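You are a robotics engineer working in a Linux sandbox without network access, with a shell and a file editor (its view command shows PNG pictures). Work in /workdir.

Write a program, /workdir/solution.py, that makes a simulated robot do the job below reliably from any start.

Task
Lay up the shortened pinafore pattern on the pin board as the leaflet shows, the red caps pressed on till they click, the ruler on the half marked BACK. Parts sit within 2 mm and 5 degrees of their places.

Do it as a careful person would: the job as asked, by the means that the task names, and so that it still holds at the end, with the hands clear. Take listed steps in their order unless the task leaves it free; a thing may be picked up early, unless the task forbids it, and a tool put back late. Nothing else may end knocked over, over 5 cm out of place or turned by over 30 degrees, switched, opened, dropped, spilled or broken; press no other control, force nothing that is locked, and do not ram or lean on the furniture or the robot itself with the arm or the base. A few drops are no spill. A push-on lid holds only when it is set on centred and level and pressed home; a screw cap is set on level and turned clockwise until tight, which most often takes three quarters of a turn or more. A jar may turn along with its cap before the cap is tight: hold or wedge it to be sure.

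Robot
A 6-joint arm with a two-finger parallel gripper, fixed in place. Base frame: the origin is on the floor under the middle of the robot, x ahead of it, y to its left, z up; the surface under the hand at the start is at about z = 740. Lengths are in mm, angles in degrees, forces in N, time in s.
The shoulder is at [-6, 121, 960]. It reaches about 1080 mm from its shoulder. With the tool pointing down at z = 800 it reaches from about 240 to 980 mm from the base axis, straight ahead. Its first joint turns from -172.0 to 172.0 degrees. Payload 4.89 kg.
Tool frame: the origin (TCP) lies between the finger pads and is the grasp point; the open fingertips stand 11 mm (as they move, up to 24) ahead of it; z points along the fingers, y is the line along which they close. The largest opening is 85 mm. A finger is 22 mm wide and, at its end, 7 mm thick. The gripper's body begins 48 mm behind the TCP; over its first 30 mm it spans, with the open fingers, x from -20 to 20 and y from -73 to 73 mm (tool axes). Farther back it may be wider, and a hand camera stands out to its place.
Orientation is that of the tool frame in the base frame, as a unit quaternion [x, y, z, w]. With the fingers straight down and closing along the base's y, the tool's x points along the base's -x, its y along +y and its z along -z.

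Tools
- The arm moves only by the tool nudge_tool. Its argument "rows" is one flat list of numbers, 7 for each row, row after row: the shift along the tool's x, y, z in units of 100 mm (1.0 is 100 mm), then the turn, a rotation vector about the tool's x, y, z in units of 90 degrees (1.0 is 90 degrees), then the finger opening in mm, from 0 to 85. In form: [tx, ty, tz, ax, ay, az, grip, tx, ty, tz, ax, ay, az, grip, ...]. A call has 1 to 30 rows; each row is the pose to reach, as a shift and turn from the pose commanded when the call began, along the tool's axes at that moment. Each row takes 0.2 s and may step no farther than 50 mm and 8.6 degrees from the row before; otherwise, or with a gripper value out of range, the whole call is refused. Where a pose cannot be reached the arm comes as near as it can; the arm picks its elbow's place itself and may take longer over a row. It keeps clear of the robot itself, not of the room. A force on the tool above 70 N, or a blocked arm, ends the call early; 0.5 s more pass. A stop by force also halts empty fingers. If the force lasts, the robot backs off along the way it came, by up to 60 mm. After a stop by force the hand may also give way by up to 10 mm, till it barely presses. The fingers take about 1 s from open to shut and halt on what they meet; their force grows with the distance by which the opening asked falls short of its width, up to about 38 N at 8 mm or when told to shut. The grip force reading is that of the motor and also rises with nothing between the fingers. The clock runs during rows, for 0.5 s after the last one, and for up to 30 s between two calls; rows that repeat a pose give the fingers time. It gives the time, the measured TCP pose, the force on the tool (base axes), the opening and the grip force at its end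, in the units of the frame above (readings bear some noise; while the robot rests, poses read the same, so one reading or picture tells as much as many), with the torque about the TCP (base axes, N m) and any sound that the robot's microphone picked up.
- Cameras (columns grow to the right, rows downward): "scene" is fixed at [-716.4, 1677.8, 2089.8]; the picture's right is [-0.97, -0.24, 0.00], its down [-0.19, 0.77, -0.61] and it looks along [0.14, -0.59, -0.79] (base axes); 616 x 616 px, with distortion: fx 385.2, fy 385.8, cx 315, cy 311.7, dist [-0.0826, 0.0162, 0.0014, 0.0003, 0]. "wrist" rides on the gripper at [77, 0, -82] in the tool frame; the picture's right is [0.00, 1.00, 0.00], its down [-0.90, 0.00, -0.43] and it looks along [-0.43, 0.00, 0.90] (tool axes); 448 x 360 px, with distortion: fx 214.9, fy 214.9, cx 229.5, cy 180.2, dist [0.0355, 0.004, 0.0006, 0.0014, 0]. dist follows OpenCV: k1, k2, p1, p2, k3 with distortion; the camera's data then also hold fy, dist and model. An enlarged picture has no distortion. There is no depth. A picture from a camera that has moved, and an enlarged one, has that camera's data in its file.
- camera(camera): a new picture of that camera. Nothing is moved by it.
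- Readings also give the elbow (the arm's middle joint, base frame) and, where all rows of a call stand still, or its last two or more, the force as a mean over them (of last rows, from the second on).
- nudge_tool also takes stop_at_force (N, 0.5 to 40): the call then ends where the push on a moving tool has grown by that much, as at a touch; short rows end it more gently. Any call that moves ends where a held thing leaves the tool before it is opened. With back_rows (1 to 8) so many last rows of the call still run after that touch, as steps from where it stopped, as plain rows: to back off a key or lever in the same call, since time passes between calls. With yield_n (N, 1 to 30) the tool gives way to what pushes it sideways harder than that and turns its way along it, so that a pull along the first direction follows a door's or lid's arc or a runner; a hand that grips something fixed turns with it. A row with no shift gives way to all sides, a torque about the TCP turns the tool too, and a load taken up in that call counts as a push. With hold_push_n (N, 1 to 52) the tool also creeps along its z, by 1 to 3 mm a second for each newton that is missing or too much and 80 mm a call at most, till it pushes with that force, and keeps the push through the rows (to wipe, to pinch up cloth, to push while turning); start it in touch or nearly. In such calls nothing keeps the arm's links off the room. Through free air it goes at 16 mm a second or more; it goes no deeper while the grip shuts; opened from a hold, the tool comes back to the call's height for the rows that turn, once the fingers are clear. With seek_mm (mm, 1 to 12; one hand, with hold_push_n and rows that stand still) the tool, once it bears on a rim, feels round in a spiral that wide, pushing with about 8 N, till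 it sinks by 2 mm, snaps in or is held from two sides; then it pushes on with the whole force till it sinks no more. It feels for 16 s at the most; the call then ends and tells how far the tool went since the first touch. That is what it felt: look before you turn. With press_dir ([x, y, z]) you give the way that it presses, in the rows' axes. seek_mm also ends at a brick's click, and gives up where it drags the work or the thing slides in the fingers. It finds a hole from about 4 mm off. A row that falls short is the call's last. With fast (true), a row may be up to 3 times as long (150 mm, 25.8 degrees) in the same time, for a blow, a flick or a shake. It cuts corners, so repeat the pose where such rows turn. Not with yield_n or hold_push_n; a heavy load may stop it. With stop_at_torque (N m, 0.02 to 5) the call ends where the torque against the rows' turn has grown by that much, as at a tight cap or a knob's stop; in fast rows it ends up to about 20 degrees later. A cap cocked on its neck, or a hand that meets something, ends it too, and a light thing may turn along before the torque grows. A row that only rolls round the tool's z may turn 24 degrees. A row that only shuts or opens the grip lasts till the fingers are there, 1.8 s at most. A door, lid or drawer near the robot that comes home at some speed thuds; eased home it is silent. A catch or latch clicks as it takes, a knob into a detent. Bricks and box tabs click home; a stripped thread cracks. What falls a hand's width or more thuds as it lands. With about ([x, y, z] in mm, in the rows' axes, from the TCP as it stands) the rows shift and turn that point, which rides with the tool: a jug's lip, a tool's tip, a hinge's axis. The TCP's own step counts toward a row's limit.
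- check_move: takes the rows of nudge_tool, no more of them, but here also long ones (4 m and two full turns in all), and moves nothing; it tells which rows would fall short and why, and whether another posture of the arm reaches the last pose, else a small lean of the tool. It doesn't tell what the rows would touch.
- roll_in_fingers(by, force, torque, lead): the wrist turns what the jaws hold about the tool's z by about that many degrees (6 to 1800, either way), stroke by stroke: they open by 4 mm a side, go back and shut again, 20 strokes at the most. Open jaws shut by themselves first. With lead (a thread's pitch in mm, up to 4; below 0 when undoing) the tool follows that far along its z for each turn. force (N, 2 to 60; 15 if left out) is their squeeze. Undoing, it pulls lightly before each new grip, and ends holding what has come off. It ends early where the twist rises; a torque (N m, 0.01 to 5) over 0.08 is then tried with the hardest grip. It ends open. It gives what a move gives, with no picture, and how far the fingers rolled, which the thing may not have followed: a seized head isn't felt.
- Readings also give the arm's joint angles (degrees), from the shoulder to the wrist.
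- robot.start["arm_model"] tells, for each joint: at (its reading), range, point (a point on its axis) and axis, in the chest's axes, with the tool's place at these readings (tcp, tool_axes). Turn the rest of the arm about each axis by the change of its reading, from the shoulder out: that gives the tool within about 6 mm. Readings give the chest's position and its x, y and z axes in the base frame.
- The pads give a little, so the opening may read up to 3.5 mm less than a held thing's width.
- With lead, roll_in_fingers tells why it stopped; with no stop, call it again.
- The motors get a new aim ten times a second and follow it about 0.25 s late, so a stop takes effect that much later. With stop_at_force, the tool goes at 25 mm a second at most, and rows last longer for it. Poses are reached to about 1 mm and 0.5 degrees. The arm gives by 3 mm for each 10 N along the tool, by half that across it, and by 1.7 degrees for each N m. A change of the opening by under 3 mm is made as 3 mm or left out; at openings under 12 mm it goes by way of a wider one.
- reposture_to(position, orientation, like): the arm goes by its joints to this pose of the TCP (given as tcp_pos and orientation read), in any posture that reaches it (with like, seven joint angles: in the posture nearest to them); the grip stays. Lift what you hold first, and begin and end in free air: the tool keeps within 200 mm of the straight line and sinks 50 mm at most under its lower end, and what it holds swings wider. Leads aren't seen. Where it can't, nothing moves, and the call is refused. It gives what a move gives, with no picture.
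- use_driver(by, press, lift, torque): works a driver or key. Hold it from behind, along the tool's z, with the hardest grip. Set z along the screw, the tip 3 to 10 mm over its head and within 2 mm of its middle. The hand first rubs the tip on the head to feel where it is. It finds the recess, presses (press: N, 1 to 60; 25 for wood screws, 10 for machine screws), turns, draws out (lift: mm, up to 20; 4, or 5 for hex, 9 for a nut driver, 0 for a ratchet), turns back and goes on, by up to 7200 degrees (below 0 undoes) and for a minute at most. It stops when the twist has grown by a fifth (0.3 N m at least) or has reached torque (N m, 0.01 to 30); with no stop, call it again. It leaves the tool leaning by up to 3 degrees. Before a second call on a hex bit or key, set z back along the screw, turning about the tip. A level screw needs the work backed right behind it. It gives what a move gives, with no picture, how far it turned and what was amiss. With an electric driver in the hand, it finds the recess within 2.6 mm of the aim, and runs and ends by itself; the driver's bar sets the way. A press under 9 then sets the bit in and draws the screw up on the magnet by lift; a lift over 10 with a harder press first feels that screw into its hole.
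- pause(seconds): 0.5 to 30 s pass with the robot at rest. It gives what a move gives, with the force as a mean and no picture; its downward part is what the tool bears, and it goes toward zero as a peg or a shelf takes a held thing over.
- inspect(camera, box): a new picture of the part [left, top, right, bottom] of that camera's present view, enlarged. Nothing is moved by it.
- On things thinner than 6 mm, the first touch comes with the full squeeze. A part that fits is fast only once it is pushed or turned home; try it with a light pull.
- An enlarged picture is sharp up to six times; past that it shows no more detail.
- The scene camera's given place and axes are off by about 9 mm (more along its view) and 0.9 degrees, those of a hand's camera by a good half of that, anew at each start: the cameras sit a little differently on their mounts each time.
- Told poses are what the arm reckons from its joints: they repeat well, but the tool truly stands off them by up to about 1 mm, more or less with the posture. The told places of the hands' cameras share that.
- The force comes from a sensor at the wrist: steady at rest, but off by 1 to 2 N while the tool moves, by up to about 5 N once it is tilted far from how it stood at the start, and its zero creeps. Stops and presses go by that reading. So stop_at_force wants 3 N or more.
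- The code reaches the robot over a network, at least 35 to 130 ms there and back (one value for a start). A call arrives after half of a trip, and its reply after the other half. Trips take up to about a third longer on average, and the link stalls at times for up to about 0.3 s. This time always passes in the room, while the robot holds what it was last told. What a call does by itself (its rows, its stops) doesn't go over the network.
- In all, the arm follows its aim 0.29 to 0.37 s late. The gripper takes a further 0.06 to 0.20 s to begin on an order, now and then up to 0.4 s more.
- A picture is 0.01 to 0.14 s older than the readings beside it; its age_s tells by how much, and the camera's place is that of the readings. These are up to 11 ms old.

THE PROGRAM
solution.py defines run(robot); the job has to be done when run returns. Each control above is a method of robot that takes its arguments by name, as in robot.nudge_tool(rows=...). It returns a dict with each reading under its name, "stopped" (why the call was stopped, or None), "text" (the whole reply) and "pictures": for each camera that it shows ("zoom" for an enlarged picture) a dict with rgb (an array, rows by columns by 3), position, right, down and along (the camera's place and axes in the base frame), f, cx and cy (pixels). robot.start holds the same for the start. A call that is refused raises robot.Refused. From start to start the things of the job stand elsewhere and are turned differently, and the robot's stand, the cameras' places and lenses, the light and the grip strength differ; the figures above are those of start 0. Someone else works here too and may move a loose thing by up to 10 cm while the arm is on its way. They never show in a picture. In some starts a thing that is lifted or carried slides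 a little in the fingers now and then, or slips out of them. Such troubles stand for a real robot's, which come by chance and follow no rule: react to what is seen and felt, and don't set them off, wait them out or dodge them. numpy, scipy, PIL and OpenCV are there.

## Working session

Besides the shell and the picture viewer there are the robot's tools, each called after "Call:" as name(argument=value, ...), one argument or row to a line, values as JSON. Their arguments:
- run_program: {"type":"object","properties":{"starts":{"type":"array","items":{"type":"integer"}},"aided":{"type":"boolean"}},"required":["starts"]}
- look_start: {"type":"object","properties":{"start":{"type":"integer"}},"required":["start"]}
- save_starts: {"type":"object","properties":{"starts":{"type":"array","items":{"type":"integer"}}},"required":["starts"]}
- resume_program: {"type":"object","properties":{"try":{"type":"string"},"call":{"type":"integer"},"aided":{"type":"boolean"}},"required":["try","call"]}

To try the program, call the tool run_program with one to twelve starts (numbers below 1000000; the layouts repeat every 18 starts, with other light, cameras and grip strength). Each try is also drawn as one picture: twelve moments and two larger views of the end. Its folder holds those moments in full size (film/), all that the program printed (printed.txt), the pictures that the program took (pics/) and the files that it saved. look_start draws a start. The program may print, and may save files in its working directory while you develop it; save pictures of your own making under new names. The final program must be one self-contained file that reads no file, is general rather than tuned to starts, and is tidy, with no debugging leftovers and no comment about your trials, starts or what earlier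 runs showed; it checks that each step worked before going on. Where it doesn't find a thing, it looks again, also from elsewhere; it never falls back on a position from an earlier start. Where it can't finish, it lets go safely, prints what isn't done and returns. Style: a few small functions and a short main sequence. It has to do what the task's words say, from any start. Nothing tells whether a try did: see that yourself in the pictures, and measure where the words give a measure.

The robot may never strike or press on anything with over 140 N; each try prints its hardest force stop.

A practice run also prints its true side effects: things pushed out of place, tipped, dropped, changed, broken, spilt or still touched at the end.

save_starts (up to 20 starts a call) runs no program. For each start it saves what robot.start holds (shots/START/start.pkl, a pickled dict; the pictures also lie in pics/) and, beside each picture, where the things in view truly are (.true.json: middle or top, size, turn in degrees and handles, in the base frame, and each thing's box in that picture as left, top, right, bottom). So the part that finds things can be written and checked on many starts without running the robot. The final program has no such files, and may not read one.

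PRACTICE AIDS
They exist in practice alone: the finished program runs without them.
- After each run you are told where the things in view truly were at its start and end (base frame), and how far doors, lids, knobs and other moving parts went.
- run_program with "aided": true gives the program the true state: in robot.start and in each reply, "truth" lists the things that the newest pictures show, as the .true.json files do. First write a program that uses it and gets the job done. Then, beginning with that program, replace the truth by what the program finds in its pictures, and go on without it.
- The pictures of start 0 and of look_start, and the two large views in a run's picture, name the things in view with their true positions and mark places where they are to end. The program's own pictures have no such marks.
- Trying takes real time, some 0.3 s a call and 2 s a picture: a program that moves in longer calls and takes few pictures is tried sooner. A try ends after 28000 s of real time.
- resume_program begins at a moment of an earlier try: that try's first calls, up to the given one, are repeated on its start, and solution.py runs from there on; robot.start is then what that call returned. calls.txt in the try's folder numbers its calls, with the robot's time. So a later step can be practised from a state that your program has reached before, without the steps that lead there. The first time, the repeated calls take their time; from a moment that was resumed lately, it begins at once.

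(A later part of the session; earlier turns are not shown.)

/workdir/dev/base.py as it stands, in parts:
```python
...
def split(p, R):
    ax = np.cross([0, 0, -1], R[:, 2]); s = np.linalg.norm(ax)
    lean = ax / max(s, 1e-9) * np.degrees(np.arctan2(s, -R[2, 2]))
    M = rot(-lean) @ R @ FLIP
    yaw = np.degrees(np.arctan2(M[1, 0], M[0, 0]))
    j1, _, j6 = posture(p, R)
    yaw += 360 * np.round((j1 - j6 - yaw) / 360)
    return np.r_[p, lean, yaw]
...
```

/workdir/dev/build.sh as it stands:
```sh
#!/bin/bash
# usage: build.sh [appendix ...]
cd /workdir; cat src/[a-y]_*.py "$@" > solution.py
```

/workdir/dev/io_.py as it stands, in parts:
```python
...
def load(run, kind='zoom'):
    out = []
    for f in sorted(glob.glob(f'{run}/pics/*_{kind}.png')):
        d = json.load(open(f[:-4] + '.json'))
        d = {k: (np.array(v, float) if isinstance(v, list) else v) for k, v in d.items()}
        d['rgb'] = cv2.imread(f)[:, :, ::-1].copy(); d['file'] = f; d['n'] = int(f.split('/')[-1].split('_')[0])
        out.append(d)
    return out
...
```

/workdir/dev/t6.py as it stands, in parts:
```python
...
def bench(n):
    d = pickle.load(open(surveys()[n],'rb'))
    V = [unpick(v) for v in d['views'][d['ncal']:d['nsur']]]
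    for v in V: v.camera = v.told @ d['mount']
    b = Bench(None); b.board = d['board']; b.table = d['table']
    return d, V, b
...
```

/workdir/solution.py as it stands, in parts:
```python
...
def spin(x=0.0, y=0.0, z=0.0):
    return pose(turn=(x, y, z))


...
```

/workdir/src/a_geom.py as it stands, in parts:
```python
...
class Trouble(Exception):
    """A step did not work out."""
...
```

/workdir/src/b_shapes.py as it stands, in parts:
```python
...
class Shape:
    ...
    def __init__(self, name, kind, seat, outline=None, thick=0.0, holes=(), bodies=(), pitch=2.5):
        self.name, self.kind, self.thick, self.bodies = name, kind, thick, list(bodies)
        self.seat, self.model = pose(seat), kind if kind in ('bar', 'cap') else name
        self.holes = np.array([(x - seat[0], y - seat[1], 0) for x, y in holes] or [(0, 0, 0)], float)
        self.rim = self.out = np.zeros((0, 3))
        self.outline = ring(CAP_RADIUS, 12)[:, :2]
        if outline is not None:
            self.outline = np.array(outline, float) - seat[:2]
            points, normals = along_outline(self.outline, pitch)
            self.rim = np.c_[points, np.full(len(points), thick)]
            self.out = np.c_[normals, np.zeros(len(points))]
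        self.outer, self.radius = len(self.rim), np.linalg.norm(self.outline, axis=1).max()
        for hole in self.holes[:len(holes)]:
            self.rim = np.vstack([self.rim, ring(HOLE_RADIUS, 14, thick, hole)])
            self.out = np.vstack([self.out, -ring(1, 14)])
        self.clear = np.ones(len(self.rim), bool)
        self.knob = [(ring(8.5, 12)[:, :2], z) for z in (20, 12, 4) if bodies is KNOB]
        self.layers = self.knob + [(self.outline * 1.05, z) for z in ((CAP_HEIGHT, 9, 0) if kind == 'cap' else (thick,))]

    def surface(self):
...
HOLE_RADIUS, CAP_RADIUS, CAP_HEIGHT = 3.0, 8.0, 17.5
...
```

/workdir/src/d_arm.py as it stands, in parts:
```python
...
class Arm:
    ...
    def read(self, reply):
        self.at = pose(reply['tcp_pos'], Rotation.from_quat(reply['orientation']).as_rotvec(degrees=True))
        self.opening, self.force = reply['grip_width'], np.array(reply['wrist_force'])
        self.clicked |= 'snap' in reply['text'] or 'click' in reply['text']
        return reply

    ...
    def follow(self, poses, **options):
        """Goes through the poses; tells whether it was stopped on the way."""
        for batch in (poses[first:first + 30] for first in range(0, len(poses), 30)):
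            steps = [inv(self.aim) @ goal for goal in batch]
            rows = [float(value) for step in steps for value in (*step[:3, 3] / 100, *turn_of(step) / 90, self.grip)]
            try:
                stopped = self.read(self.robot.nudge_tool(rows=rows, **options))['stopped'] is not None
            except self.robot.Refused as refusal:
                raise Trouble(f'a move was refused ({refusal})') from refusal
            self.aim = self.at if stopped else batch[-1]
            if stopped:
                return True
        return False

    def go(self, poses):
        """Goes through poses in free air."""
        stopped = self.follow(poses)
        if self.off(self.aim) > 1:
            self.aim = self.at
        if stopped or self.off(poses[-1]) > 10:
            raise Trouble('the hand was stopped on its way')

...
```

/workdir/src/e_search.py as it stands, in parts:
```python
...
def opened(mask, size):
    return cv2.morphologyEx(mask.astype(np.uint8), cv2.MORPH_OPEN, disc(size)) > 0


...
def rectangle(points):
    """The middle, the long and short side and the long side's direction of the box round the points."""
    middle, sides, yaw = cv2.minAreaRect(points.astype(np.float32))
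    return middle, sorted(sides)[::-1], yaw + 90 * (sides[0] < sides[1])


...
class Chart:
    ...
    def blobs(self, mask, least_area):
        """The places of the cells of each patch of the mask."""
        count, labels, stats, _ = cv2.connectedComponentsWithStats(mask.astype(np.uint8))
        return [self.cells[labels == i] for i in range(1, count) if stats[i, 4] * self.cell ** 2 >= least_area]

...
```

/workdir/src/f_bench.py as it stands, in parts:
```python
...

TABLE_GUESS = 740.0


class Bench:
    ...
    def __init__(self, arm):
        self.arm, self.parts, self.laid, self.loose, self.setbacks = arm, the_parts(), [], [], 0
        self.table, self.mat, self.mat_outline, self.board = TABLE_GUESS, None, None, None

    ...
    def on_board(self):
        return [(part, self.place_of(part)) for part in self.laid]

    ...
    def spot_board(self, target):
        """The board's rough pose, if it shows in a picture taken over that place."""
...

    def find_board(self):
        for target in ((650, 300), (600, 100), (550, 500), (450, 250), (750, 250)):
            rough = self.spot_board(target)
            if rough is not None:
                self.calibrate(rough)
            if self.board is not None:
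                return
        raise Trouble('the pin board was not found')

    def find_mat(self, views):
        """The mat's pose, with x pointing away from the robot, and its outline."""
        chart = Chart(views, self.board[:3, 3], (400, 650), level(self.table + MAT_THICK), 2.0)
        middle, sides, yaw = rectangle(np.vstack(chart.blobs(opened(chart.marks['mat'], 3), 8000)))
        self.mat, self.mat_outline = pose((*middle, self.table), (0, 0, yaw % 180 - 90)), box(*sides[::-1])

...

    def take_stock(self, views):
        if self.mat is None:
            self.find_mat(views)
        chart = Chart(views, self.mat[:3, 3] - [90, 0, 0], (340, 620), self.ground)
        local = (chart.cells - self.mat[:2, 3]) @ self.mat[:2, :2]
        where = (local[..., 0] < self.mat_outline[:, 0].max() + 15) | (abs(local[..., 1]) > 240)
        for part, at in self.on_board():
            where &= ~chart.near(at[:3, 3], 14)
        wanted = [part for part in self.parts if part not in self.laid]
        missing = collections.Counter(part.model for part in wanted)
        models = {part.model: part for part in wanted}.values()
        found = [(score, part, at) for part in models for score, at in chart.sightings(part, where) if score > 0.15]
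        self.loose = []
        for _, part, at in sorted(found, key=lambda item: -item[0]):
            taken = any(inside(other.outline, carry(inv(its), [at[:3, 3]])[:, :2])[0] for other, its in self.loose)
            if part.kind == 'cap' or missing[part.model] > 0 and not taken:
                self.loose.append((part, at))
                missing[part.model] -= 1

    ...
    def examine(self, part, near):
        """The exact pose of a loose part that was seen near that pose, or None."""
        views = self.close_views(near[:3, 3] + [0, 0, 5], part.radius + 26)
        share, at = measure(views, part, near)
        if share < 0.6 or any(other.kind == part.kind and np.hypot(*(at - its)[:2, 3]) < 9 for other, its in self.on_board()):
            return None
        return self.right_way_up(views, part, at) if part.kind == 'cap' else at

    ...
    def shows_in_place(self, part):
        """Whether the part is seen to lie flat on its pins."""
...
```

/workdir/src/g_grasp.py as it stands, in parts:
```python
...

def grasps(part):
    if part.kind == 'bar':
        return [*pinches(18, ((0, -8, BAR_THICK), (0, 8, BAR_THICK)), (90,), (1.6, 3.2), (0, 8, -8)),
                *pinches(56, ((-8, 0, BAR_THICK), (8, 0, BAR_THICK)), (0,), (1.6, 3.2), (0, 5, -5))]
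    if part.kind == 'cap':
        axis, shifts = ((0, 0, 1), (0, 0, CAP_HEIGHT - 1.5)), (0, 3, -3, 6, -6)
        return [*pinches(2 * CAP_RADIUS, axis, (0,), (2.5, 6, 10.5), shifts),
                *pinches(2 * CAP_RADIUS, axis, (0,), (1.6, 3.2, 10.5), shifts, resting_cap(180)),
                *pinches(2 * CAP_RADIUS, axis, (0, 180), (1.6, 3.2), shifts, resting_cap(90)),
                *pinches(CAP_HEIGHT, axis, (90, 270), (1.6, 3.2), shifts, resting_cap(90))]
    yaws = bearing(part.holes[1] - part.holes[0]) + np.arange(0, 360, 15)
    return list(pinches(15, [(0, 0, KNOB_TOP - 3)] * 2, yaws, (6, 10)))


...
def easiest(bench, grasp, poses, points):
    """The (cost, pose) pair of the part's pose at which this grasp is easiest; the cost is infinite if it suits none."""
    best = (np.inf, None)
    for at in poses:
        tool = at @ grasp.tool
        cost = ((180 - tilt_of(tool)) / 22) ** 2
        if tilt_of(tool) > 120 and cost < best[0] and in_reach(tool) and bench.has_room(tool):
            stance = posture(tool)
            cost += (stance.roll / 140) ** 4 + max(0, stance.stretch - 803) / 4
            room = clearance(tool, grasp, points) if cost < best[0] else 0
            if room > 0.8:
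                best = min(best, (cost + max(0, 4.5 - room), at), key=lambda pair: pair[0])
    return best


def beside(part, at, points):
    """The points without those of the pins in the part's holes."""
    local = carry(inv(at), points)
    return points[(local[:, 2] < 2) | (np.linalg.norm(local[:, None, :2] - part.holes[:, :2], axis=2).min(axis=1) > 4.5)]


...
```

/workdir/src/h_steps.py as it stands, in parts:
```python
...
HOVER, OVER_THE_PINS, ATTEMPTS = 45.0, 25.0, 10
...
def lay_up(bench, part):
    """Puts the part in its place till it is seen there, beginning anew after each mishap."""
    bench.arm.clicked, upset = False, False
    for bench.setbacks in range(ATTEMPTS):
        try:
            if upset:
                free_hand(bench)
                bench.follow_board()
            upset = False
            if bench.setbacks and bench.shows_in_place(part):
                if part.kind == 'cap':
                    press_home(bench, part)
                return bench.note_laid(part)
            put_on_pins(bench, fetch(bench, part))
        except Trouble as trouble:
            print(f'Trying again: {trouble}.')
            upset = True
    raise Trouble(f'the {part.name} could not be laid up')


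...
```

```bash
cd /workdir && cp -r src src_bak_023 && python - <<'E'
import re
def sub(f, a, b):
    s = open(f).read()
    assert s.count(a) == 1, (f, a, s.count(a))
    open(f, 'w').write(s.replace(a, b))

sub('src/b_shapes.py', """        self.layers = self.knob + [(self.outline * 1.05, z) for z in ((CAP_HEIGHT, 9, 0) if kind == 'cap' else (thick,))]
""", """        heights = (CAP_HEIGHT, 9, 0) if kind == 'cap' else (thick,)
        self.layers = self.knob + [(self.outline * 1.05, z) for z in heights]
""")

sub('src/d_arm.py', '''        """Goes through the poses; tells whether it was stopped on the way."""''',
    '''        """Goes through the poses; gives the reason if it was stopped on the way."""''')
sub('src/d_arm.py', """self.read(self.robot.nudge_tool(rows=rows, **options))['stopped'] is not None
""", """self.read(self.robot.nudge_tool(rows=rows, **options))['stopped']
""")
sub('src/d_arm.py', """            if stopped:
                return True
        return False
""", """            if stopped:
                return stopped
        return None
""")
sub('src/d_arm.py', """            raise Trouble('the hand was stopped on its way')""",
    """            raise Trouble(f'the hand did not arrive ({stopped or "it fell short"})')""")

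sub('src/f_bench.py', """TABLE_GUESS = 740.0
""", """ROUGH_TABLE_HEIGHT = 740.0
""")
sub('src/f_bench.py', "TABLE_GUESS, None", "ROUGH_TABLE_HEIGHT, None")
sub('src/f_bench.py', """    def find_board(self):
        for target in ((650, 300), (600, 100), (550, 500), (450, 250), (750, 250)):
            rough = self.spot_board(target)
""", """    def find_board(self):
        \"\"\"Looks for the board from one place after another, beginning ahead of the hand.\"\"\"
        hand = self.arm.at[:2, 3]
        for step in ((200, -60), (150, -260), (100, 140), (0, -110), (300, -110)):
            rough = self.spot_board(hand + step)
""")
sub('src/f_bench.py', """        middle, sides, yaw = rectangle(np.vstack(chart.blobs(opened(chart.marks['mat'], 3), 8000)))
""", """        patches = chart.blobs(opened(chart.marks['mat'], 3), 8000)
        if not patches:
            raise Trouble('the mat under the pin board was not found')
        middle, sides, yaw = rectangle(np.vstack(patches))
""")
sub('src/f_bench.py', """    def take_stock(self, views):
""", """    def take_stock(self, views):
        \"\"\"Notes the best sightings of the parts that are not laid up yet.\"\"\"
""")
sub('src/f_bench.py', """        if share < 0.6 or any(other.kind == part.kind and np.hypot(*(at - its)[:2, 3]) < 9 for other, its in self.on_board()):
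            return None
""", """        is_laid = any(other.kind == part.kind and np.hypot(*(at - its)[:2, 3]) < 9 for other, its in self.on_board())
        if share < 0.6 or is_laid:
            return None
""")

sub('src/g_grasp.py', '''    """The (cost, pose) pair of the part's pose at which this grasp is easiest; the cost is infinite if it suits none."""''',
    '''    """The (cost, pose) pair of the part's pose at which this grasp is easiest; the pose is None if it suits none."""''')
sub('src/g_grasp.py', """    return points[(local[:, 2] < 2) | (np.linalg.norm(local[:, None, :2] - part.holes[:, :2], axis=2).min(axis=1) > 4.5)]
""", """    from_holes = np.linalg.norm(local[:, None, :2] - part.holes[:, :2], axis=2).min(axis=1)
    return points[(local[:, 2] < 2) | (from_holes > 4.5)]
""")
sub('src/g_grasp.py', """def grasps(part):
""", """def grasps(part):
    \"\"\"All ways to take the part: a bar or cap by its sides, any other by its knob.\"\"\"
""")
sub('src/h_steps.py', """    for bench.setbacks in range(ATTEMPTS):
        try:
""", """    for attempt in range(ATTEMPTS):
        bench.setbacks = attempt
        try:
""")
sub('src/h_steps.py', "            if bench.setbacks and bench.shows_in_place(part):", "            if attempt and bench.shows_in_place(part):")
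E
python - <<'E'
import pickle,glob
for f in sorted(glob.glob('/workdir/shots/*/start.pkl'))[:40]:
    d=pickle.load(open(f,'rb')); print(f.split('/')[-2], d['tcp_pos'], end=' | ')
E
echo; grep -h "^\[[0-9]*\] board " runs/023_start*/trace.txt runs/021_start*/trace.txt | cut -c1-70
```

```text
0 [451.4, 363.8, 1004.3] | 1 [483.8, -106.2, 1061.9] | 10 [337.8, 413.4, 1013.2] | 11 [269.8, 355.0, 1069.0] | 12 [211.9, 512.1, 1081.0] | 13 [507.4, 94.3, 1071.3] | 14 [556.8, 64.5, 1046.0] | 15 [452.7, 277.8, 1015.0] | 16 [562.8, -33.4, 1007.8] | 17 [447.9, -103.9, 1007.6] | 2 [309.8, 372.8, 991.1] | 3 [549.0, -113.8, 1088.0] | 4 [520.5, 117.9, 1065.3] | 5 [253.9, 528.4, 1038.2] | 6 [541.3, 147.3, 1086.1] | 7 [318.9, 349.8, 1005.5] | 8 [551.5, 98.9, 1072.4] | 9 [601.0, 53.2, 1033.6] | 
[30] board [694.96 311.66 750.44   0.07   0.09 -89.94] mount [ 2.21 -7
[30] board [750.04 259.41 748.97   0.1    0.19  83.64] mount [ 6.05 -1
[30] board [644.52 409.6  748.42  -0.13   0.01 -90.03] mount [-0.7   0
[30] board [744.73 310.45 748.54  -0.15   0.14 -89.97] mount [ 3.16  3
[30] board [695.02 310.08 749.19  -0.06   0.04 -90.02] mount [ 1.66  1
[30] board [645.03 309.99 749.12  -0.16   0.13 -90.  ] mount [ 2.55  1
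[30] board [645.58 309.62 748.95  -0.05   0.13 -90.07] mount [ 4.36  3
[30] board [646.03 410.3  749.67   0.1    0.11 -90.02] mount [-2.94 -2
[30] board [643.52 259.72 748.12  -0.18   0.2  -90.12] mount [-4.97  5
[30] board [630.56 311.89 748.55  -0.16   0.13 -92.38] mount [ 1.18 -0
[30] board [645.1  310.59 750.36  -0.18   0.12 -89.91] mount [-1.37  1
[30] board [643.75 409.14 747.8   -0.28   0.18 -90.04] mount [-0.29 -4
[30] board [613.5  174.95 749.2   -0.03  -0.01  -4.39] mount [ 1.72  1
[30] board [695.51 310.25 749.88  -0.17   0.1  -90.05] mount [ 0.68 -3
[30] board [694.78 209.42 749.44  -0.2    0.15 -89.93] mount [ 5.32 -1
[30] board [746.34 309.93 749.71  -0.04  -0.07 -89.95] mount [-3.38  2
[30] board [695.18 309.92 749.43  -0.     0.04 -90.02] mount [ 2.54  0
[30] board [646.34 310.57 749.4    0.13  -0.12 -90.06] mount [-1.94 -3
[30] board [644.7  410.16 749.26   0.07   0.12 -89.96] mount [-2.64 -1
[30] board [644.86 259.71 748.54  -0.14   0.14 -90.03] mount [  4.93  
[30] board [632.27 312.52 749.22  -0.11   0.02 -92.37] mount [-3.66 -0
[30] board [645.29 311.13 749.42   0.01   0.04 -89.96] mount [-1.25  0
[30] board [644.21 410.58 749.72  -0.18   0.08 -89.9 ] mount [ 6.38 -3
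[30] board [645.58 360.65 749.77   0.07   0.01 -90.04] mount [-3.79 -8
```

```bash
cd /workdir && python - <<'E'
def sub(f, a, b):
    s = open(f).read()
    assert s.count(a) == 1, (f, a, s.count(a))
    open(f, 'w').write(s.replace(a, b))
sub('src/f_bench.py', """        \"\"\"Looks for the board from one place after another, beginning ahead of the hand.\"\"\"
        hand = self.arm.at[:2, 3]
        for step in ((200, -60), (150, -260), (100, 140), (0, -110), (300, -110)):
            rough = self.spot_board(hand + step)
""", """        \"\"\"Looks for the board all over the arm's side of the table.\"\"\"
        for distance, direction in itertools.product((715, 550), (25, 5, 45, -15)):
            rough = self.spot_board(spin(z=direction)[:2, 0] * distance)
""")
E
dev/build.sh && awk 'length>120 {print FILENAME": "FNR": "length}' solution.py; tail -c 200 solution.py | cat -A | tail -4; python -c "import ast;ast.parse(open('/workdir/solution.py').read())"; grep -n "open(\|pickle\|trace" solution.py
```

```text
t('The pattern is laid up.')$
    except Trouble as trouble:$
        print(f'Stopped: {trouble}. Not done:', ', '.join(part.name for part in bench.parts if part not in bench.laid))$
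    withdraw(bench)$
```

Call:
run_program(
  starts=[108,109,110,111,112,113,115,116,121,122,123,124],
  aided=false,
)

```text
start 108: the program ran to its end; ended at 914 s after 592 calls; force stops 0; side effects: none; picture: runs/024_start108/film.png
truly, at the start (base frame, mm): pin board middle [613.0, 175.0, 767.0], turned -4.0 degrees; back bodice template middle [711.0, -22.0, 760.0], turned -94.0 degrees; back skirt template middle [425.0, -125.0, 756.0], turned 178.0 degrees; back side strip middle [703.0, -95.0, 760.0], turned -112.0 degrees; joining bar middle [386.0, 4.0, 744.0], turned -52.0 degrees; front bodice template middle [711.0, 443.0, 760.0], turned -86.0 degrees; front skirt template middle [492.0, 491.0, 760.0], turned 90.0 degrees; front side strip middle [766.0, 593.0, 760.0], turned 152.0 degrees; joining bar middle [384.0, 637.0, 744.0], turned -170.0 degrees; press cap middle [515.0, -4.0, 758.0], turned -113.0 degrees; press cap middle [566.0, -53.0, 758.0], turned -173.0 degrees; press cap middle [557.0, 647.0, 749.0], turned -174.0 degrees; press cap middle [605.0, 557.0, 758.0], turned -73.0 degrees; pattern work board middle [635.0, 210.0, 744.0], turned -90.0 degrees
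truly, at the end (base frame, mm): pin board middle [613.0, 175.0, 767.0], turned -4.0 degrees; back bodice template middle [658.0, 220.0, 774.0], turned -4.0 degrees; back skirt template middle [669.0, 110.0, 774.0], turned -4.0 degrees; back side strip middle [714.0, 156.0, 774.0], turned -4.0 degrees; joining bar middle [591.0, 159.0, 770.0], turned -4.0 degrees; front bodice template middle [576.0, 226.0, 774.0], turned -4.0 degrees; front skirt template middle [547.0, 119.0, 774.0], turned -4.0 degrees; front side strip middle [511.0, 170.0, 774.0], turned -4.0 degrees; joining bar middle [631.0, 156.0, 770.0], turned 176.0 degrees; seam ruler middle [690.0, 150.0, 777.0], turned 18.0 degrees; press cap middle [593.0, 177.0, 783.0], turned -91.0 degrees; press cap middle [633.0, 174.0, 783.0], turned -141.0 degrees; press cap middle [590.0, 141.0, 783.0], turned 136.0 degrees; press cap middle [630.0, 138.0, 783.0], turned -111.0 degrees; pattern work board middle [635.0, 210.0, 744.0], turned -90.0 degrees; pattern leaflet middle [912.0, 232.0, 873.0], turned -90.0 degrees
The pattern is laid up.

start 109: the program ran to its end; ended at 918 s after 617 calls; force stops 0; side effects: none; picture: runs/024_start109/film.png
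truly, at the start (base frame, mm): pin board middle [695.0, 310.0, 767.0], turned -90.0 degrees; back bodice template middle [761.0, 78.0, 760.0], turned -94.0 degrees; back skirt template middle [462.0, -124.0, 751.0], turned 135.0 degrees; back side strip middle [753.0, 5.0, 760.0], turned -112.0 degrees; joining bar middle [527.0, 70.0, 753.0], turned 160.0 degrees; front bodice template middle [761.0, 543.0, 760.0], turned -86.0 degrees; front skirt template middle [541.0, 552.0, 760.0], turned -2.0 degrees; front side strip middle [764.0, 687.0, 760.0], turned 22.0 degrees; joining bar middle [610.0, 722.0, 750.0], turned -134.0 degrees; seam ruler middle [755.0, -58.0, 760.0], turned -90.0 degrees; press cap middle [512.0, 11.0, 749.0], turned 113.0 degrees; press cap middle [605.0, 670.0, 758.0], turned 21.0 degrees; press cap middle [670.0, 725.0, 749.0], turned -14.0 degrees
truly, at the end (base frame, mm): pin board middle [695.0, 310.0, 767.0], turned -90.0 degrees; back bodice template middle [744.0, 269.0, 774.0], turned -90.0 degrees; back skirt template middle [634.0, 250.0, 774.0], turned -90.0 degrees; back side strip middle [682.0, 208.0, 774.0], turned -90.0 degrees; joining bar middle [677.0, 330.0, 770.0], turned 90.0 degrees; front bodice template middle [743.0, 352.0, 774.0], turned -90.0 degrees; front skirt template middle [635.0, 371.0, 774.0], turned -90.0 degrees; front side strip middle [682.0, 411.0, 774.0], turned -90.0 degrees; joining bar middle [677.0, 290.0, 770.0], turned -90.0 degrees; seam ruler middle [676.0, 231.0, 777.0], turned -68.0 degrees; press cap middle [695.0, 290.0, 783.0], turned -90.0 degrees; press cap middle [695.0, 330.0, 783.0], turned 128.0 degrees; press cap middle [659.0, 330.0, 783.0], turned -4.0 degrees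; press cap middle [659.0, 290.0, 783.0], turned -91.0 degrees; pattern work board middle [685.0, 310.0, 744.0], turned -90.0 degrees; pattern leaflet middle [965.0, 310.0, 873.0], turned -90.0 degrees
The pattern is laid up.

start 110: the program ran to its end; ended at 967 s after 649 calls; force stops 0; side effects: none; picture: runs/024_start110/film.png
truly, at the start (base frame, mm): pin board middle [751.0, 260.0, 767.0], turned 84.0 degrees; back bodice template middle [861.0, 28.0, 760.0], turned -94.0 degrees; back skirt template middle [687.0, -32.0, 760.0], turned 165.0 degrees; back side strip middle [853.0, -45.0, 760.0], turned -112.0 degrees; front bodice template middle [861.0, 493.0, 760.0], turned -86.0 degrees; front skirt template middle [702.0, 507.0, 760.0], turned -93.0 degrees; front side strip middle [853.0, 566.0, 760.0], turned -68.0 degrees; joining bar middle [547.0, 575.0, 744.0], turned 155.0 degrees; seam ruler middle [855.0, -108.0, 760.0], turned -90.0 degrees; press cap middle [578.0, -68.0, 749.0], turned -131.0 degrees; press cap middle [505.0, 35.0, 749.0], turned -51.0 degrees; press cap middle [501.0, 487.0, 749.0], turned -161.0 degrees
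truly, at the end (base frame, mm): pin board middle [751.0, 260.0, 767.0], turned 84.0 degrees; back bodice template middle [708.0, 306.0, 774.0], turned 84.0 degrees; back skirt template middle [818.0, 314.0, 774.0], turned 84.0 degrees; back side strip middle [774.0, 360.0, 774.0], turned 84.0 degrees; joining bar middle [771.0, 278.0, 770.0], turned -96.0 degrees; front bodice template middle [699.0, 225.0, 774.0], turned 84.0 degrees; front skirt template middle [805.0, 193.0, 774.0], turned 84.0 degrees; front side strip middle [752.0, 159.0, 774.0], turned 84.0 degrees; joining bar middle [767.0, 238.0, 770.0], turned -96.0 degrees; seam ruler middle [779.0, 337.0, 777.0], turned -74.0 degrees; press cap middle [753.0, 280.0, 783.0], turned -102.0 degrees; press cap middle [785.0, 236.0, 783.0], turned -35.0 degrees; press cap middle [749.0, 240.0, 783.0], turned 167.0 degrees; press cap middle [789.0, 276.0, 783.0], turned 52.0 degrees; pattern work board middle [785.0, 260.0, 744.0], turned -90.0 degrees; pattern leaflet middle [1065.0, 260.0, 873.0], turned -90.0 degrees
The pattern is laid up.

start 111: the program ran to its end; ended at 1028 s after 699 calls; force stops 0; side effects: none; picture: runs/024_start111/film.png
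truly, at the start (base frame, mm): pin board middle [695.0, 210.0, 767.0], turned -90.0 degrees; back bodice template middle [761.0, -22.0, 760.0], turned -94.0 degrees; back skirt template middle [579.0, -25.0, 760.0], turned 96.0 degrees; back side strip middle [753.0, -96.0, 760.0], turned -112.0 degrees; front bodice template middle [761.0, 442.0, 760.0], turned -86.0 degrees; front skirt template middle [501.0, 466.0, 757.0], turned -88.0 degrees; front side strip middle [821.0, 592.0, 760.0], turned 171.0 degrees; joining bar middle [523.0, 567.0, 753.0], turned -72.0 degrees; seam ruler middle [755.0, -158.0, 760.0], turned -90.0 degrees; press cap middle [589.0, 470.0, 758.0], turned 34.0 degrees; press cap middle [625.0, 395.0, 758.0], turned 124.0 degrees
truly, at the end (base frame, mm): pin board middle [695.0, 210.0, 767.0], turned -90.0 degrees; back bodice template middle [744.0, 169.0, 774.0], turned -90.0 degrees; back skirt template middle [634.0, 149.0, 774.0], turned -90.0 degrees; back side strip middle [683.0, 108.0, 774.0], turned -90.0 degrees; joining bar middle [677.0, 229.0, 770.0], turned -90.0 degrees; front bodice template middle [743.0, 251.0, 774.0], turned -90.0 degrees; front skirt template middle [635.0, 271.0, 774.0], turned -90.0 degrees; front side strip middle [683.0, 311.0, 774.0], turned -90.0 degrees; joining bar middle [677.0, 190.0, 770.0], turned -90.0 degrees; seam ruler middle [675.0, 131.0, 777.0], turned -68.0 degrees; press cap middle [659.0, 230.0, 783.0], turned -2.0 degrees; press cap middle [695.0, 230.0, 783.0], turned -143.0 degrees; press cap middle [695.0, 190.0, 783.0], turned 24.0 degrees; press cap middle [659.0, 190.0, 783.0], turned 60.0 degrees; pattern work board middle [685.0, 210.0, 744.0], turned -90.0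 degrees; pattern leaflet middle [967.0, 170.0, 873.0], turned -90.0 degrees
Trying again: the hand did not arrive (stopped in row 18: the held thing left the tool; the commanded pose is now the measured one).
Trying again: the back bodice cap does not go down on its pins.
The pattern is laid up.

start 112: the program ran to its end; ended at 997 s after 633 calls; force stops 0; side effects: none; picture: runs/024_start112/film.png
truly, at the start (base frame, mm): pin board middle [645.0, 410.0, 767.0], turned -90.0 degrees; back bodice template middle [711.0, 178.0, 760.0], turned -94.0 degrees; back skirt template middle [568.0, -83.0, 751.0], turned 18.0 degrees; back side strip middle [703.0, 104.0, 760.0], turned -112.0 degrees; joining bar middle [534.0, 50.0, 753.0], turned 31.0 degrees; front bodice template middle [711.0, 642.0, 760.0], turned -86.0 degrees; front skirt template middle [553.0, 657.0, 760.0], turned -93.0 degrees; front side strip middle [723.0, 804.0, 760.0], turned -108.0 degrees; joining bar middle [368.0, 664.0, 744.0], turned -17.0 degrees; seam ruler middle [705.0, 42.0, 760.0], turned -90.0 degrees; press cap middle [423.0, 61.0, 749.0], turned -153.0 degrees; press cap middle [455.0, 135.0, 748.0], turned -85.0 degrees; pattern work board middle [635.0, 410.0, 744.0], turned -90.0 degrees
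truly, at the end (base frame, mm): pin board middle [645.0, 410.0, 767.0], turned -90.0 degrees; back bodice template middle [694.0, 369.0, 774.0], turned -90.0 degrees; back skirt template middle [585.0, 350.0, 774.0], turned -90.0 degrees; back side strip middle [633.0, 308.0, 774.0], turned -90.0 degrees; joining bar middle [628.0, 430.0, 770.0], turned 90.0 degrees; front bodice template middle [694.0, 451.0, 774.0], turned -90.0 degrees; front skirt template middle [585.0, 471.0, 774.0], turned -90.0 degrees; front side strip middle [633.0, 512.0, 774.0], turned -90.0 degrees; joining bar middle [627.0, 390.0, 770.0], turned 90.0 degrees; seam ruler middle [626.0, 331.0, 777.0], turned -68.0 degrees; press cap middle [609.0, 430.0, 783.0], turned -122.0 degrees; press cap middle [645.0, 390.0, 783.0], turned 3.0 degrees; press cap middle [645.0, 430.0, 783.0], turned 178.0 degrees; press cap middle [609.0, 390.0, 783.0], turned -110.0 degrees; pattern work board middle [635.0, 410.0, 744.0], turned -90.0 degrees; pattern leaflet middle [915.0, 410.0, 873.0], turned -90.0 degrees
The pattern is laid up.

start 113: the program ran to its end; ended at 1053 s after 678 calls; force stops 0; side effects: none; picture: runs/024_start113/film.png
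truly, at the start (base frame, mm): pin board middle [745.0, 310.0, 767.0], turned -90.0 degrees; back bodice template middle [811.0, 78.0, 760.0], turned -94.0 degrees; back skirt template middle [481.0, 85.0, 751.0], turned -87.0 degrees; back side strip middle [803.0, 4.0, 760.0], turned -112.0 degrees; joining bar middle [660.0, 48.0, 753.0], turned -172.0 degrees; front bodice template middle [811.0, 542.0, 760.0], turned -86.0 degrees; front skirt template middle [653.0, 557.0, 760.0], turned -93.0 degrees; front side strip middle [851.0, 690.0, 760.0], turned 127.0 degrees; joining bar middle [570.0, 721.0, 749.0], turned -97.0 degrees; seam ruler middle [805.0, -58.0, 760.0], turned -90.0 degrees; press cap middle [674.0, -108.0, 748.0], turned -14.0 degrees; press cap middle [628.0, -104.0, 748.0], turned 179.0 degrees; press cap middle [594.0, 653.0, 758.0], turned 19.0 degrees; press cap middle [714.0, 724.0, 749.0], turned -27.0 degrees; pattern work board middle [735.0, 310.0, 744.0], turned -90.0 degrees
truly, at the end (base frame, mm): pin board middle [745.0, 310.0, 767.0], turned -90.0 degrees; back bodice template middle [794.0, 269.0, 774.0], turned -90.0 degrees; back skirt template middle [684.0, 249.0, 774.0], turned -90.0 degrees; back side strip middle [733.0, 208.0, 774.0], turned -90.0 degrees; joining bar middle [727.0, 329.0, 770.0], turned -90.0 degrees; front bodice template middle [793.0, 351.0, 774.0], turned -90.0 degrees; front skirt template middle [685.0, 371.0, 774.0], turned -90.0 degrees; front side strip middle [733.0, 412.0, 774.0], turned -90.0 degrees; joining bar middle [727.0, 289.0, 770.0], turned -90.0 degrees; seam ruler middle [726.0, 231.0, 777.0], turned -68.0 degrees; press cap middle [745.0, 290.0, 783.0], turned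 -25.0 degrees; press cap middle [709.0, 330.0, 783.0], turned -135.0 degrees; press cap middle [745.0, 330.0, 783.0], turned -8.0 degrees; press cap middle [709.0, 290.0, 783.0], turned -138.0 degrees; pattern work board middle [735.0, 310.0, 744.0], turned -90.0 degrees; pattern leaflet middle [1008.0, 316.0, 873.0], turned -90.0 degrees
truly, parts that move: brown carton left bottom flap turns from 90 (shut) to 0 (open) degrees: 0 at the start, 0 to 0 on the way, 0 at the end; brown carton back bottom flap turns from 90 (shut) to 0 (open) degrees: 0 at the start, 0 to 0 on the way, 0 at the end; brown carton front bottom flap turns from 90 (shut) to 0 (open) degrees: 0 at the start, 0 to 0 on the way, 0 at the end
The pattern is laid up.

start 115: the program ran to its end; ended at 1051 s after 705 calls; force stops 0; side effects: none; picture: runs/024_start115/film.png
truly, at the start (base frame, mm): pin board middle [695.0, 310.0, 767.0], turned -90.0 degrees; back bodice template middle [761.0, 78.0, 760.0], turned -94.0 degrees; back skirt template middle [582.0, -184.0, 751.0], turned 171.0 degrees; back side strip middle [753.0, 4.0, 760.0], turned -112.0 degrees; joining bar middle [464.0, -38.0, 744.0], turned 24.0 degrees; front bodice template middle [761.0, 542.0, 760.0], turned -86.0 degrees; front skirt template middle [504.0, 695.0, 757.0], turned -64.0 degrees; front side strip middle [753.0, 615.0, 760.0], turned -68.0 degrees; joining bar middle [451.0, 535.0, 744.0], turned 21.0 degrees; seam ruler middle [755.0, -58.0, 760.0], turned -90.0 degrees; press cap middle [594.0, -23.0, 758.0], turned 100.0 degrees; press cap middle [570.0, 96.0, 758.0], turned 127.0 degrees; press cap middle [514.0, 599.0, 749.0], turned -105.0 degrees; pattern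 work board middle [685.0, 310.0, 744.0], turned -90.0 degrees
truly, at the end (base frame, mm): pin board middle [695.0, 310.0, 767.0], turned -90.0 degrees; back bodice template middle [744.0, 269.0, 774.0], turned -90.0 degrees; back skirt template middle [634.0, 249.0, 774.0], turned -90.0 degrees; back side strip middle [683.0, 208.0, 774.0], turned -90.0 degrees; joining bar middle [677.0, 290.0, 770.0], turned 90.0 degrees; front bodice template middle [744.0, 351.0, 774.0], turned -90.0 degrees; front skirt template middle [635.0, 371.0, 774.0], turned -90.0 degrees; front side strip middle [683.0, 412.0, 774.0], turned -90.0 degrees; joining bar middle [678.0, 330.0, 770.0], turned 90.0 degrees; seam ruler middle [676.0, 231.0, 777.0], turned -68.0 degrees; press cap middle [695.0, 290.0, 783.0], turned 128.0 degrees; press cap middle [659.0, 330.0, 783.0], turned 141.0 degrees; press cap middle [695.0, 330.0, 783.0], turned -128.0 degrees; press cap middle [659.0, 290.0, 783.0], turned -36.0 degrees; pattern work board middle [685.0, 310.0, 744.0], turned -90.0 degrees; pattern leaflet middle [965.0, 310.0, 873.0], turned -90.0 degrees
The pattern is laid up.

start 116: the program ran to its end; ended at 1022 s after 728 calls; force stops 0; side effects: none; picture: runs/024_start116/film.png
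truly, at the start (base frame, mm): pin board middle [645.0, 310.0, 767.0], turned -90.0 degrees; back bodice template middle [711.0, 78.0, 760.0], turned -94.0 degrees; back skirt template middle [429.0, 68.0, 756.0], turned -43.0 degrees; back side strip middle [703.0, 4.0, 760.0], turned -112.0 degrees; joining bar middle [381.0, -41.0, 744.0], turned -91.0 degrees; front bodice template middle [711.0, 542.0, 760.0], turned -86.0 degrees; front skirt template middle [553.0, 557.0, 760.0], turned -93.0 degrees; front side strip middle [696.0, 694.0, 760.0], turned -26.0 degrees; joining bar middle [405.0, 698.0, 744.0], turned -170.0 degrees; seam ruler middle [740.0, -105.0, 755.0], turned -87.0 degrees; press cap middle [573.0, 656.0, 758.0], turned 56.0 degrees
truly, at the end (base frame, mm): pin board middle [645.0, 310.0, 767.0], turned -90.0 degrees; back bodice template middle [693.0, 269.0, 774.0], turned -90.0 degrees; back skirt template middle [585.0, 249.0, 774.0], turned -90.0 degrees; back side strip middle [633.0, 208.0, 774.0], turned -90.0 degrees; joining bar middle [627.0, 290.0, 770.0], turned 90.0 degrees; front bodice template middle [693.0, 350.0, 774.0], turned -90.0 degrees; front skirt template middle [585.0, 371.0, 774.0], turned -90.0 degrees; front side strip middle [633.0, 412.0, 774.0], turned -90.0 degrees; joining bar middle [626.0, 329.0, 770.0], turned 90.0 degrees; seam ruler middle [626.0, 231.0, 777.0], turned -68.0 degrees; press cap middle [609.0, 330.0, 783.0], turned -87.0 degrees; press cap middle [645.0, 330.0, 783.0], turned 53.0 degrees; press cap middle [645.0, 290.0, 783.0], turned 51.0 degrees; press cap middle [609.0, 290.0, 783.0], turned 31.0 degrees; pattern work board middle [635.0, 310.0, 744.0], turned -90.0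 degrees; pattern leaflet middle [915.0, 310.0, 873.0], turned -90.0 degrees
Trying again: the front joining bar does not show in the fingers.
The pattern is laid up.

start 121: the program ran to its end; ended at 844 s after 586 calls; force stops 0; side effects: none; picture: runs/024_start121/film.png
truly, at the start (base frame, mm): pin board middle [645.0, 260.0, 767.0], turned -90.0 degrees; back bodice template middle [711.0, 28.0, 760.0], turned -94.0 degrees; back skirt template middle [439.0, 42.0, 756.0], turned 90.0 degrees; back side strip middle [703.0, -46.0, 760.0], turned -112.0 degrees; joining bar middle [477.0, -120.0, 753.0], turned -112.0 degrees; front bodice template middle [711.0, 492.0, 760.0], turned -86.0 degrees; front skirt template middle [553.0, 507.0, 760.0], turned -93.0 degrees; front side strip middle [726.0, 622.0, 760.0], turned 63.0 degrees; joining bar middle [469.0, 630.0, 751.0], turned 32.0 degrees; seam ruler middle [617.0, -154.0, 751.0], turned 89.0 degrees; press cap middle [318.0, 27.0, 749.0], turned 18.0 degrees; press cap middle [546.0, 19.0, 758.0], turned 82.0 degrees; press cap middle [391.0, 466.0, 749.0], turned 64.0 degrees; press cap middle [596.0, 643.0, 758.0], turned -118.0 degrees; pattern work board middle [635.0, 260.0, 744.0], turned -90.0 degrees
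truly, at the end (base frame, mm): pin board middle [645.0, 260.0, 767.0], turned -90.0 degrees; back bodice template middle [694.0, 219.0, 774.0], turned -90.0 degrees; back skirt template middle [585.0, 199.0, 774.0], turned -90.0 degrees; back side strip middle [633.0, 158.0, 774.0], turned -90.0 degrees; joining bar middle [627.0, 240.0, 770.0], turned -90.0 degrees; front bodice template middle [693.0, 301.0, 774.0], turned -90.0 degrees; front skirt template middle [584.0, 321.0, 774.0], turned -90.0 degrees; front side strip middle [633.0, 361.0, 774.0], turned -90.0 degrees; joining bar middle [626.0, 280.0, 770.0], turned -90.0 degrees; seam ruler middle [626.0, 181.0, 777.0], turned 112.0 degrees; press cap middle [645.0, 280.0, 783.0], turned 43.0 degrees; press cap middle [645.0, 240.0, 783.0], turned 113.0 degrees; press cap middle [609.0, 280.0, 783.0], turned 41.0 degrees; press cap middle [609.0, 240.0, 783.0], turned -146.0 degrees; pattern work board middle [635.0, 260.0, 744.0], turned -90.0 degrees; pattern leaflet middle [910.0, 240.0, 873.0], turned -90.0 degrees
The pattern is laid up.

start 122: the program ran to its end; ended at 1216 s after 795 calls; force stops 0; side effects: none; picture: runs/024_start122/film.png
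truly, at the start (base frame, mm): pin board middle [631.0, 312.0, 767.0], turned -92.0 degrees; back bodice template middle [687.0, 77.0, 760.0], turned -96.0 degrees; back skirt template middle [366.0, 76.0, 751.0], turned -89.0 degrees; back side strip middle [677.0, 5.0, 760.0], turned -114.0 degrees; joining bar middle [485.0, -65.0, 753.0], turned -143.0 degrees; front bodice template middle [707.0, 542.0, 760.0], turned -88.0 degrees; front skirt template middle [453.0, 551.0, 757.0], turned -90.0 degrees; front side strip middle [695.0, 702.0, 760.0], turned 18.0 degrees; joining bar middle [346.0, 598.0, 744.0], turned -32.0 degrees; seam ruler middle [676.0, -58.0, 760.0], turned -92.0 degrees; press cap middle [563.0, -177.0, 749.0], turned -166.0 degrees; press cap middle [447.0, -133.0, 749.0], turned 133.0 degrees; press cap middle [594.0, 607.0, 758.0], turned 172.0 degrees; pattern work board middle [621.0, 313.0, 744.0], turned -92.0 degrees; pattern leaflet middle [915.0, 310.0, 873.0], turned -90.0 degrees
truly, at the end (base frame, mm): pin board middle [631.0, 312.0, 767.0], turned -92.0 degrees; back bodice template middle [678.0, 269.0, 774.0], turned -93.0 degrees; back skirt template middle [569.0, 254.0, 774.0], turned -92.0 degrees; back side strip middle [615.0, 211.0, 774.0], turned -92.0 degrees; joining bar middle [613.0, 293.0, 770.0], turned -92.0 degrees; front bodice template middle [682.0, 351.0, 774.0], turned -93.0 degrees; front skirt template middle [573.0, 375.0, 774.0], turned -93.0 degrees; front side strip middle [623.0, 414.0, 774.0], turned -93.0 degrees; joining bar middle [615.0, 333.0, 770.0], turned -92.0 degrees; seam ruler middle [609.0, 234.0, 777.0], turned -70.0 degrees; press cap middle [596.0, 334.0, 783.0],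 turned -112.0 degrees; press cap middle [632.0, 332.0, 783.0], turned -178.0 degrees; press cap middle [595.0, 294.0, 783.0], turned -54.0 degrees; press cap middle [631.0, 292.0, 783.0], turned 146.0 degrees; pattern work board middle [621.0, 313.0, 744.0], turned -92.0 degrees; pattern leaflet middle [915.0, 310.0, 873.0], turned -90.0 degrees
Trying again: the hand did not arrive (stopped in row 4: the held thing left the tool; the commanded pose is now the measured one).
Trying again: the hand did not arrive (stopped in row 9: the held thing left the tool; the commanded pose is now the measured one).
The pattern is laid up.

start 123: the program ran to its end; ended at 1080 s after 761 calls; force stops 0; side effects: none; picture: runs/024_start123/film.png
truly, at the start (base frame, mm): pin board middle [645.0, 310.0, 767.0], turned -90.0 degrees; back bodice template middle [711.0, 78.0, 760.0], turned -94.0 degrees; back skirt template middle [469.0, 78.0, 760.0], turned -161.0 degrees; back side strip middle [703.0, 5.0, 760.0], turned -112.0 degrees; joining bar middle [560.0, -147.0, 744.0], turned 14.0 degrees; front bodice template middle [711.0, 543.0, 760.0], turned -86.0 degrees; front skirt template middle [552.0, 557.0, 760.0], turned -93.0 degrees; front side strip middle [745.0, 680.0, 760.0], turned -136.0 degrees; joining bar middle [415.0, 522.0, 744.0], turned 92.0 degrees; seam ruler middle [705.0, -58.0, 760.0], turned -90.0 degrees; press cap middle [354.0, 21.0, 749.0], turned -162.0 degrees; press cap middle [378.0, 64.0, 749.0], turned 95.0 degrees
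truly, at the end (base frame, mm): pin board middle [645.0, 310.0, 767.0], turned -90.0 degrees; back bodice template middle [693.0, 268.0, 774.0], turned -90.0 degrees; back skirt template middle [585.0, 249.0, 774.0], turned -90.0 degrees; back side strip middle [632.0, 208.0, 774.0], turned -90.0 degrees; joining bar middle [627.0, 290.0, 770.0], turned 90.0 degrees; front bodice template middle [694.0, 351.0, 774.0], turned -90.0 degrees; front skirt template middle [585.0, 371.0, 774.0], turned -90.0 degrees; front side strip middle [632.0, 412.0, 774.0], turned -91.0 degrees; joining bar middle [626.0, 330.0, 770.0], turned 90.0 degrees; seam ruler middle [626.0, 231.0, 777.0], turned -68.0 degrees; press cap middle [645.0, 330.0, 783.0], turned -122.0 degrees; press cap middle [609.0, 330.0, 783.0], turned 129.0 degrees; press cap middle [645.0, 290.0, 783.0], turned -29.0 degrees; press cap middle [609.0, 290.0, 783.0], turned 41.0 degrees; pattern work board middle [635.0, 310.0, 744.0], turned -90.0 degrees; pattern leaflet middle [914.0, 310.0, 873.0], turned -90.0 degrees
truly, parts that move: brown carton left bottom flap turns from 90 (shut) to 0 (open) degrees: 0 at the start, 0 to 0 on the way, 0 at the end; brown carton front bottom flap turns from 90 (shut) to 0 (open) degrees: 0 at the start, 0 to 0 on the way, 0 at the end; brown carton back bottom flap turns from 90 (shut) to 0 (open) degrees: 0 at the start, 0 to 0 on the way, 0 at the end
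Trying again: the back skirt cap does not go down on its pins.
Trying again: the back skirt cap does not go down on its pins.
The pattern is laid up.

start 124: the program ran to its end; ended at 948 s after 628 calls; force stops 0; side effects: none; picture: runs/024_start124/film.png
truly, at the start (base frame, mm): pin board middle [645.0, 410.0, 767.0], turned -90.0 degrees; back bodice template middle [711.0, 178.0, 760.0], turned -94.0 degrees; back skirt template middle [553.0, 163.0, 760.0], turned -87.0 degrees; back side strip middle [703.0, 105.0, 760.0], turned -112.0 degrees; joining bar middle [525.0, -76.0, 744.0], turned -75.0 degrees; front bodice template middle [710.0, 643.0, 760.0], turned -86.0 degrees; front skirt template middle [552.0, 657.0, 760.0], turned -93.0 degrees; front side strip middle [703.0, 716.0, 760.0], turned -68.0 degrees; joining bar middle [325.0, 698.0, 744.0], turned -172.0 degrees; seam ruler middle [705.0, 42.0, 760.0], turned -90.0 degrees; press cap middle [336.0, 202.0, 749.0], turned -21.0 degrees; press cap middle [448.0, 45.0, 749.0], turned -17.0 degrees
truly, at the end (base frame, mm): pin board middle [645.0, 410.0, 767.0], turned -90.0 degrees; back bodice template middle [694.0, 369.0, 774.0], turned -90.0 degrees; back skirt template middle [584.0, 349.0, 774.0], turned -90.0 degrees; back side strip middle [633.0, 308.0, 774.0], turned -90.0 degrees; joining bar middle [627.0, 430.0, 770.0], turned -90.0 degrees; front bodice template middle [694.0, 451.0, 774.0], turned -90.0 degrees; front skirt template middle [585.0, 472.0, 774.0], turned -90.0 degrees; front side strip middle [632.0, 512.0, 774.0], turned -90.0 degrees; joining bar middle [627.0, 390.0, 770.0], turned 90.0 degrees; seam ruler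 middle [625.0, 331.0, 777.0], turned -68.0 degrees; press cap middle [645.0, 430.0, 783.0], turned 3.0 degrees; press cap middle [609.0, 430.0, 783.0], turned -93.0 degrees; press cap middle [645.0, 390.0, 783.0], turned -164.0 degrees; press cap middle [609.0, 390.0, 783.0], turned 151.0 degrees; pattern work board middle [635.0, 410.0, 744.0], turned -90.0 degrees; pattern leaflet middle [915.0, 410.0, 873.0], turned -90.0 degrees
The pattern is laid up.
```

View /workdir/runs/024_start123/film.png

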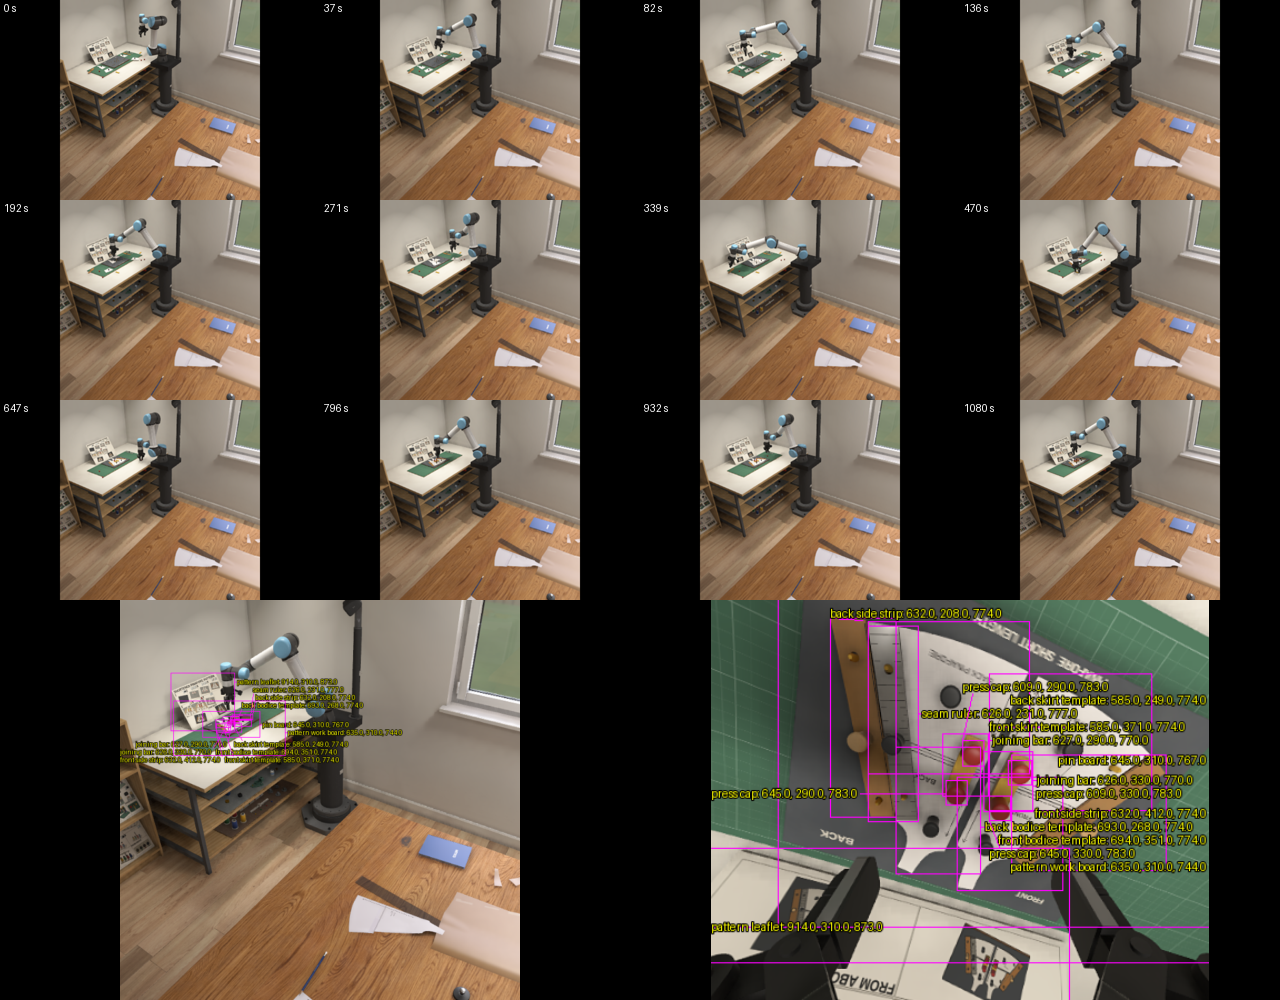

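```bash
cd /workdir; cp solution.py sol_024.py; ls runs/024_start123/pics | wc -l; ls runs/024_start123/pics | tail -8; ls runs/024_start123; cat runs/024_start123/pics/$(ls runs/024_start123/pics | grep json | tail -1)
```

```text
316
799_zoom.json
799_zoom.png
801_zoom.json
801_zoom.png
812_zoom.json
812_zoom.png
815_zoom.json
815_zoom.png
calls.txt
film
film.png
pics
printed.txt
solution.py
{"position": [571.2, 268.7, 951.8], "right": [-0.3833, 0.9237, -0.003], "down": [0.8326, 0.3469, 0.4318], "along": [0.3999, 0.163, -0.9019], "f": 336.7, "cx": 337.8, "cy": 274.5, "age_s": 0.032}
```

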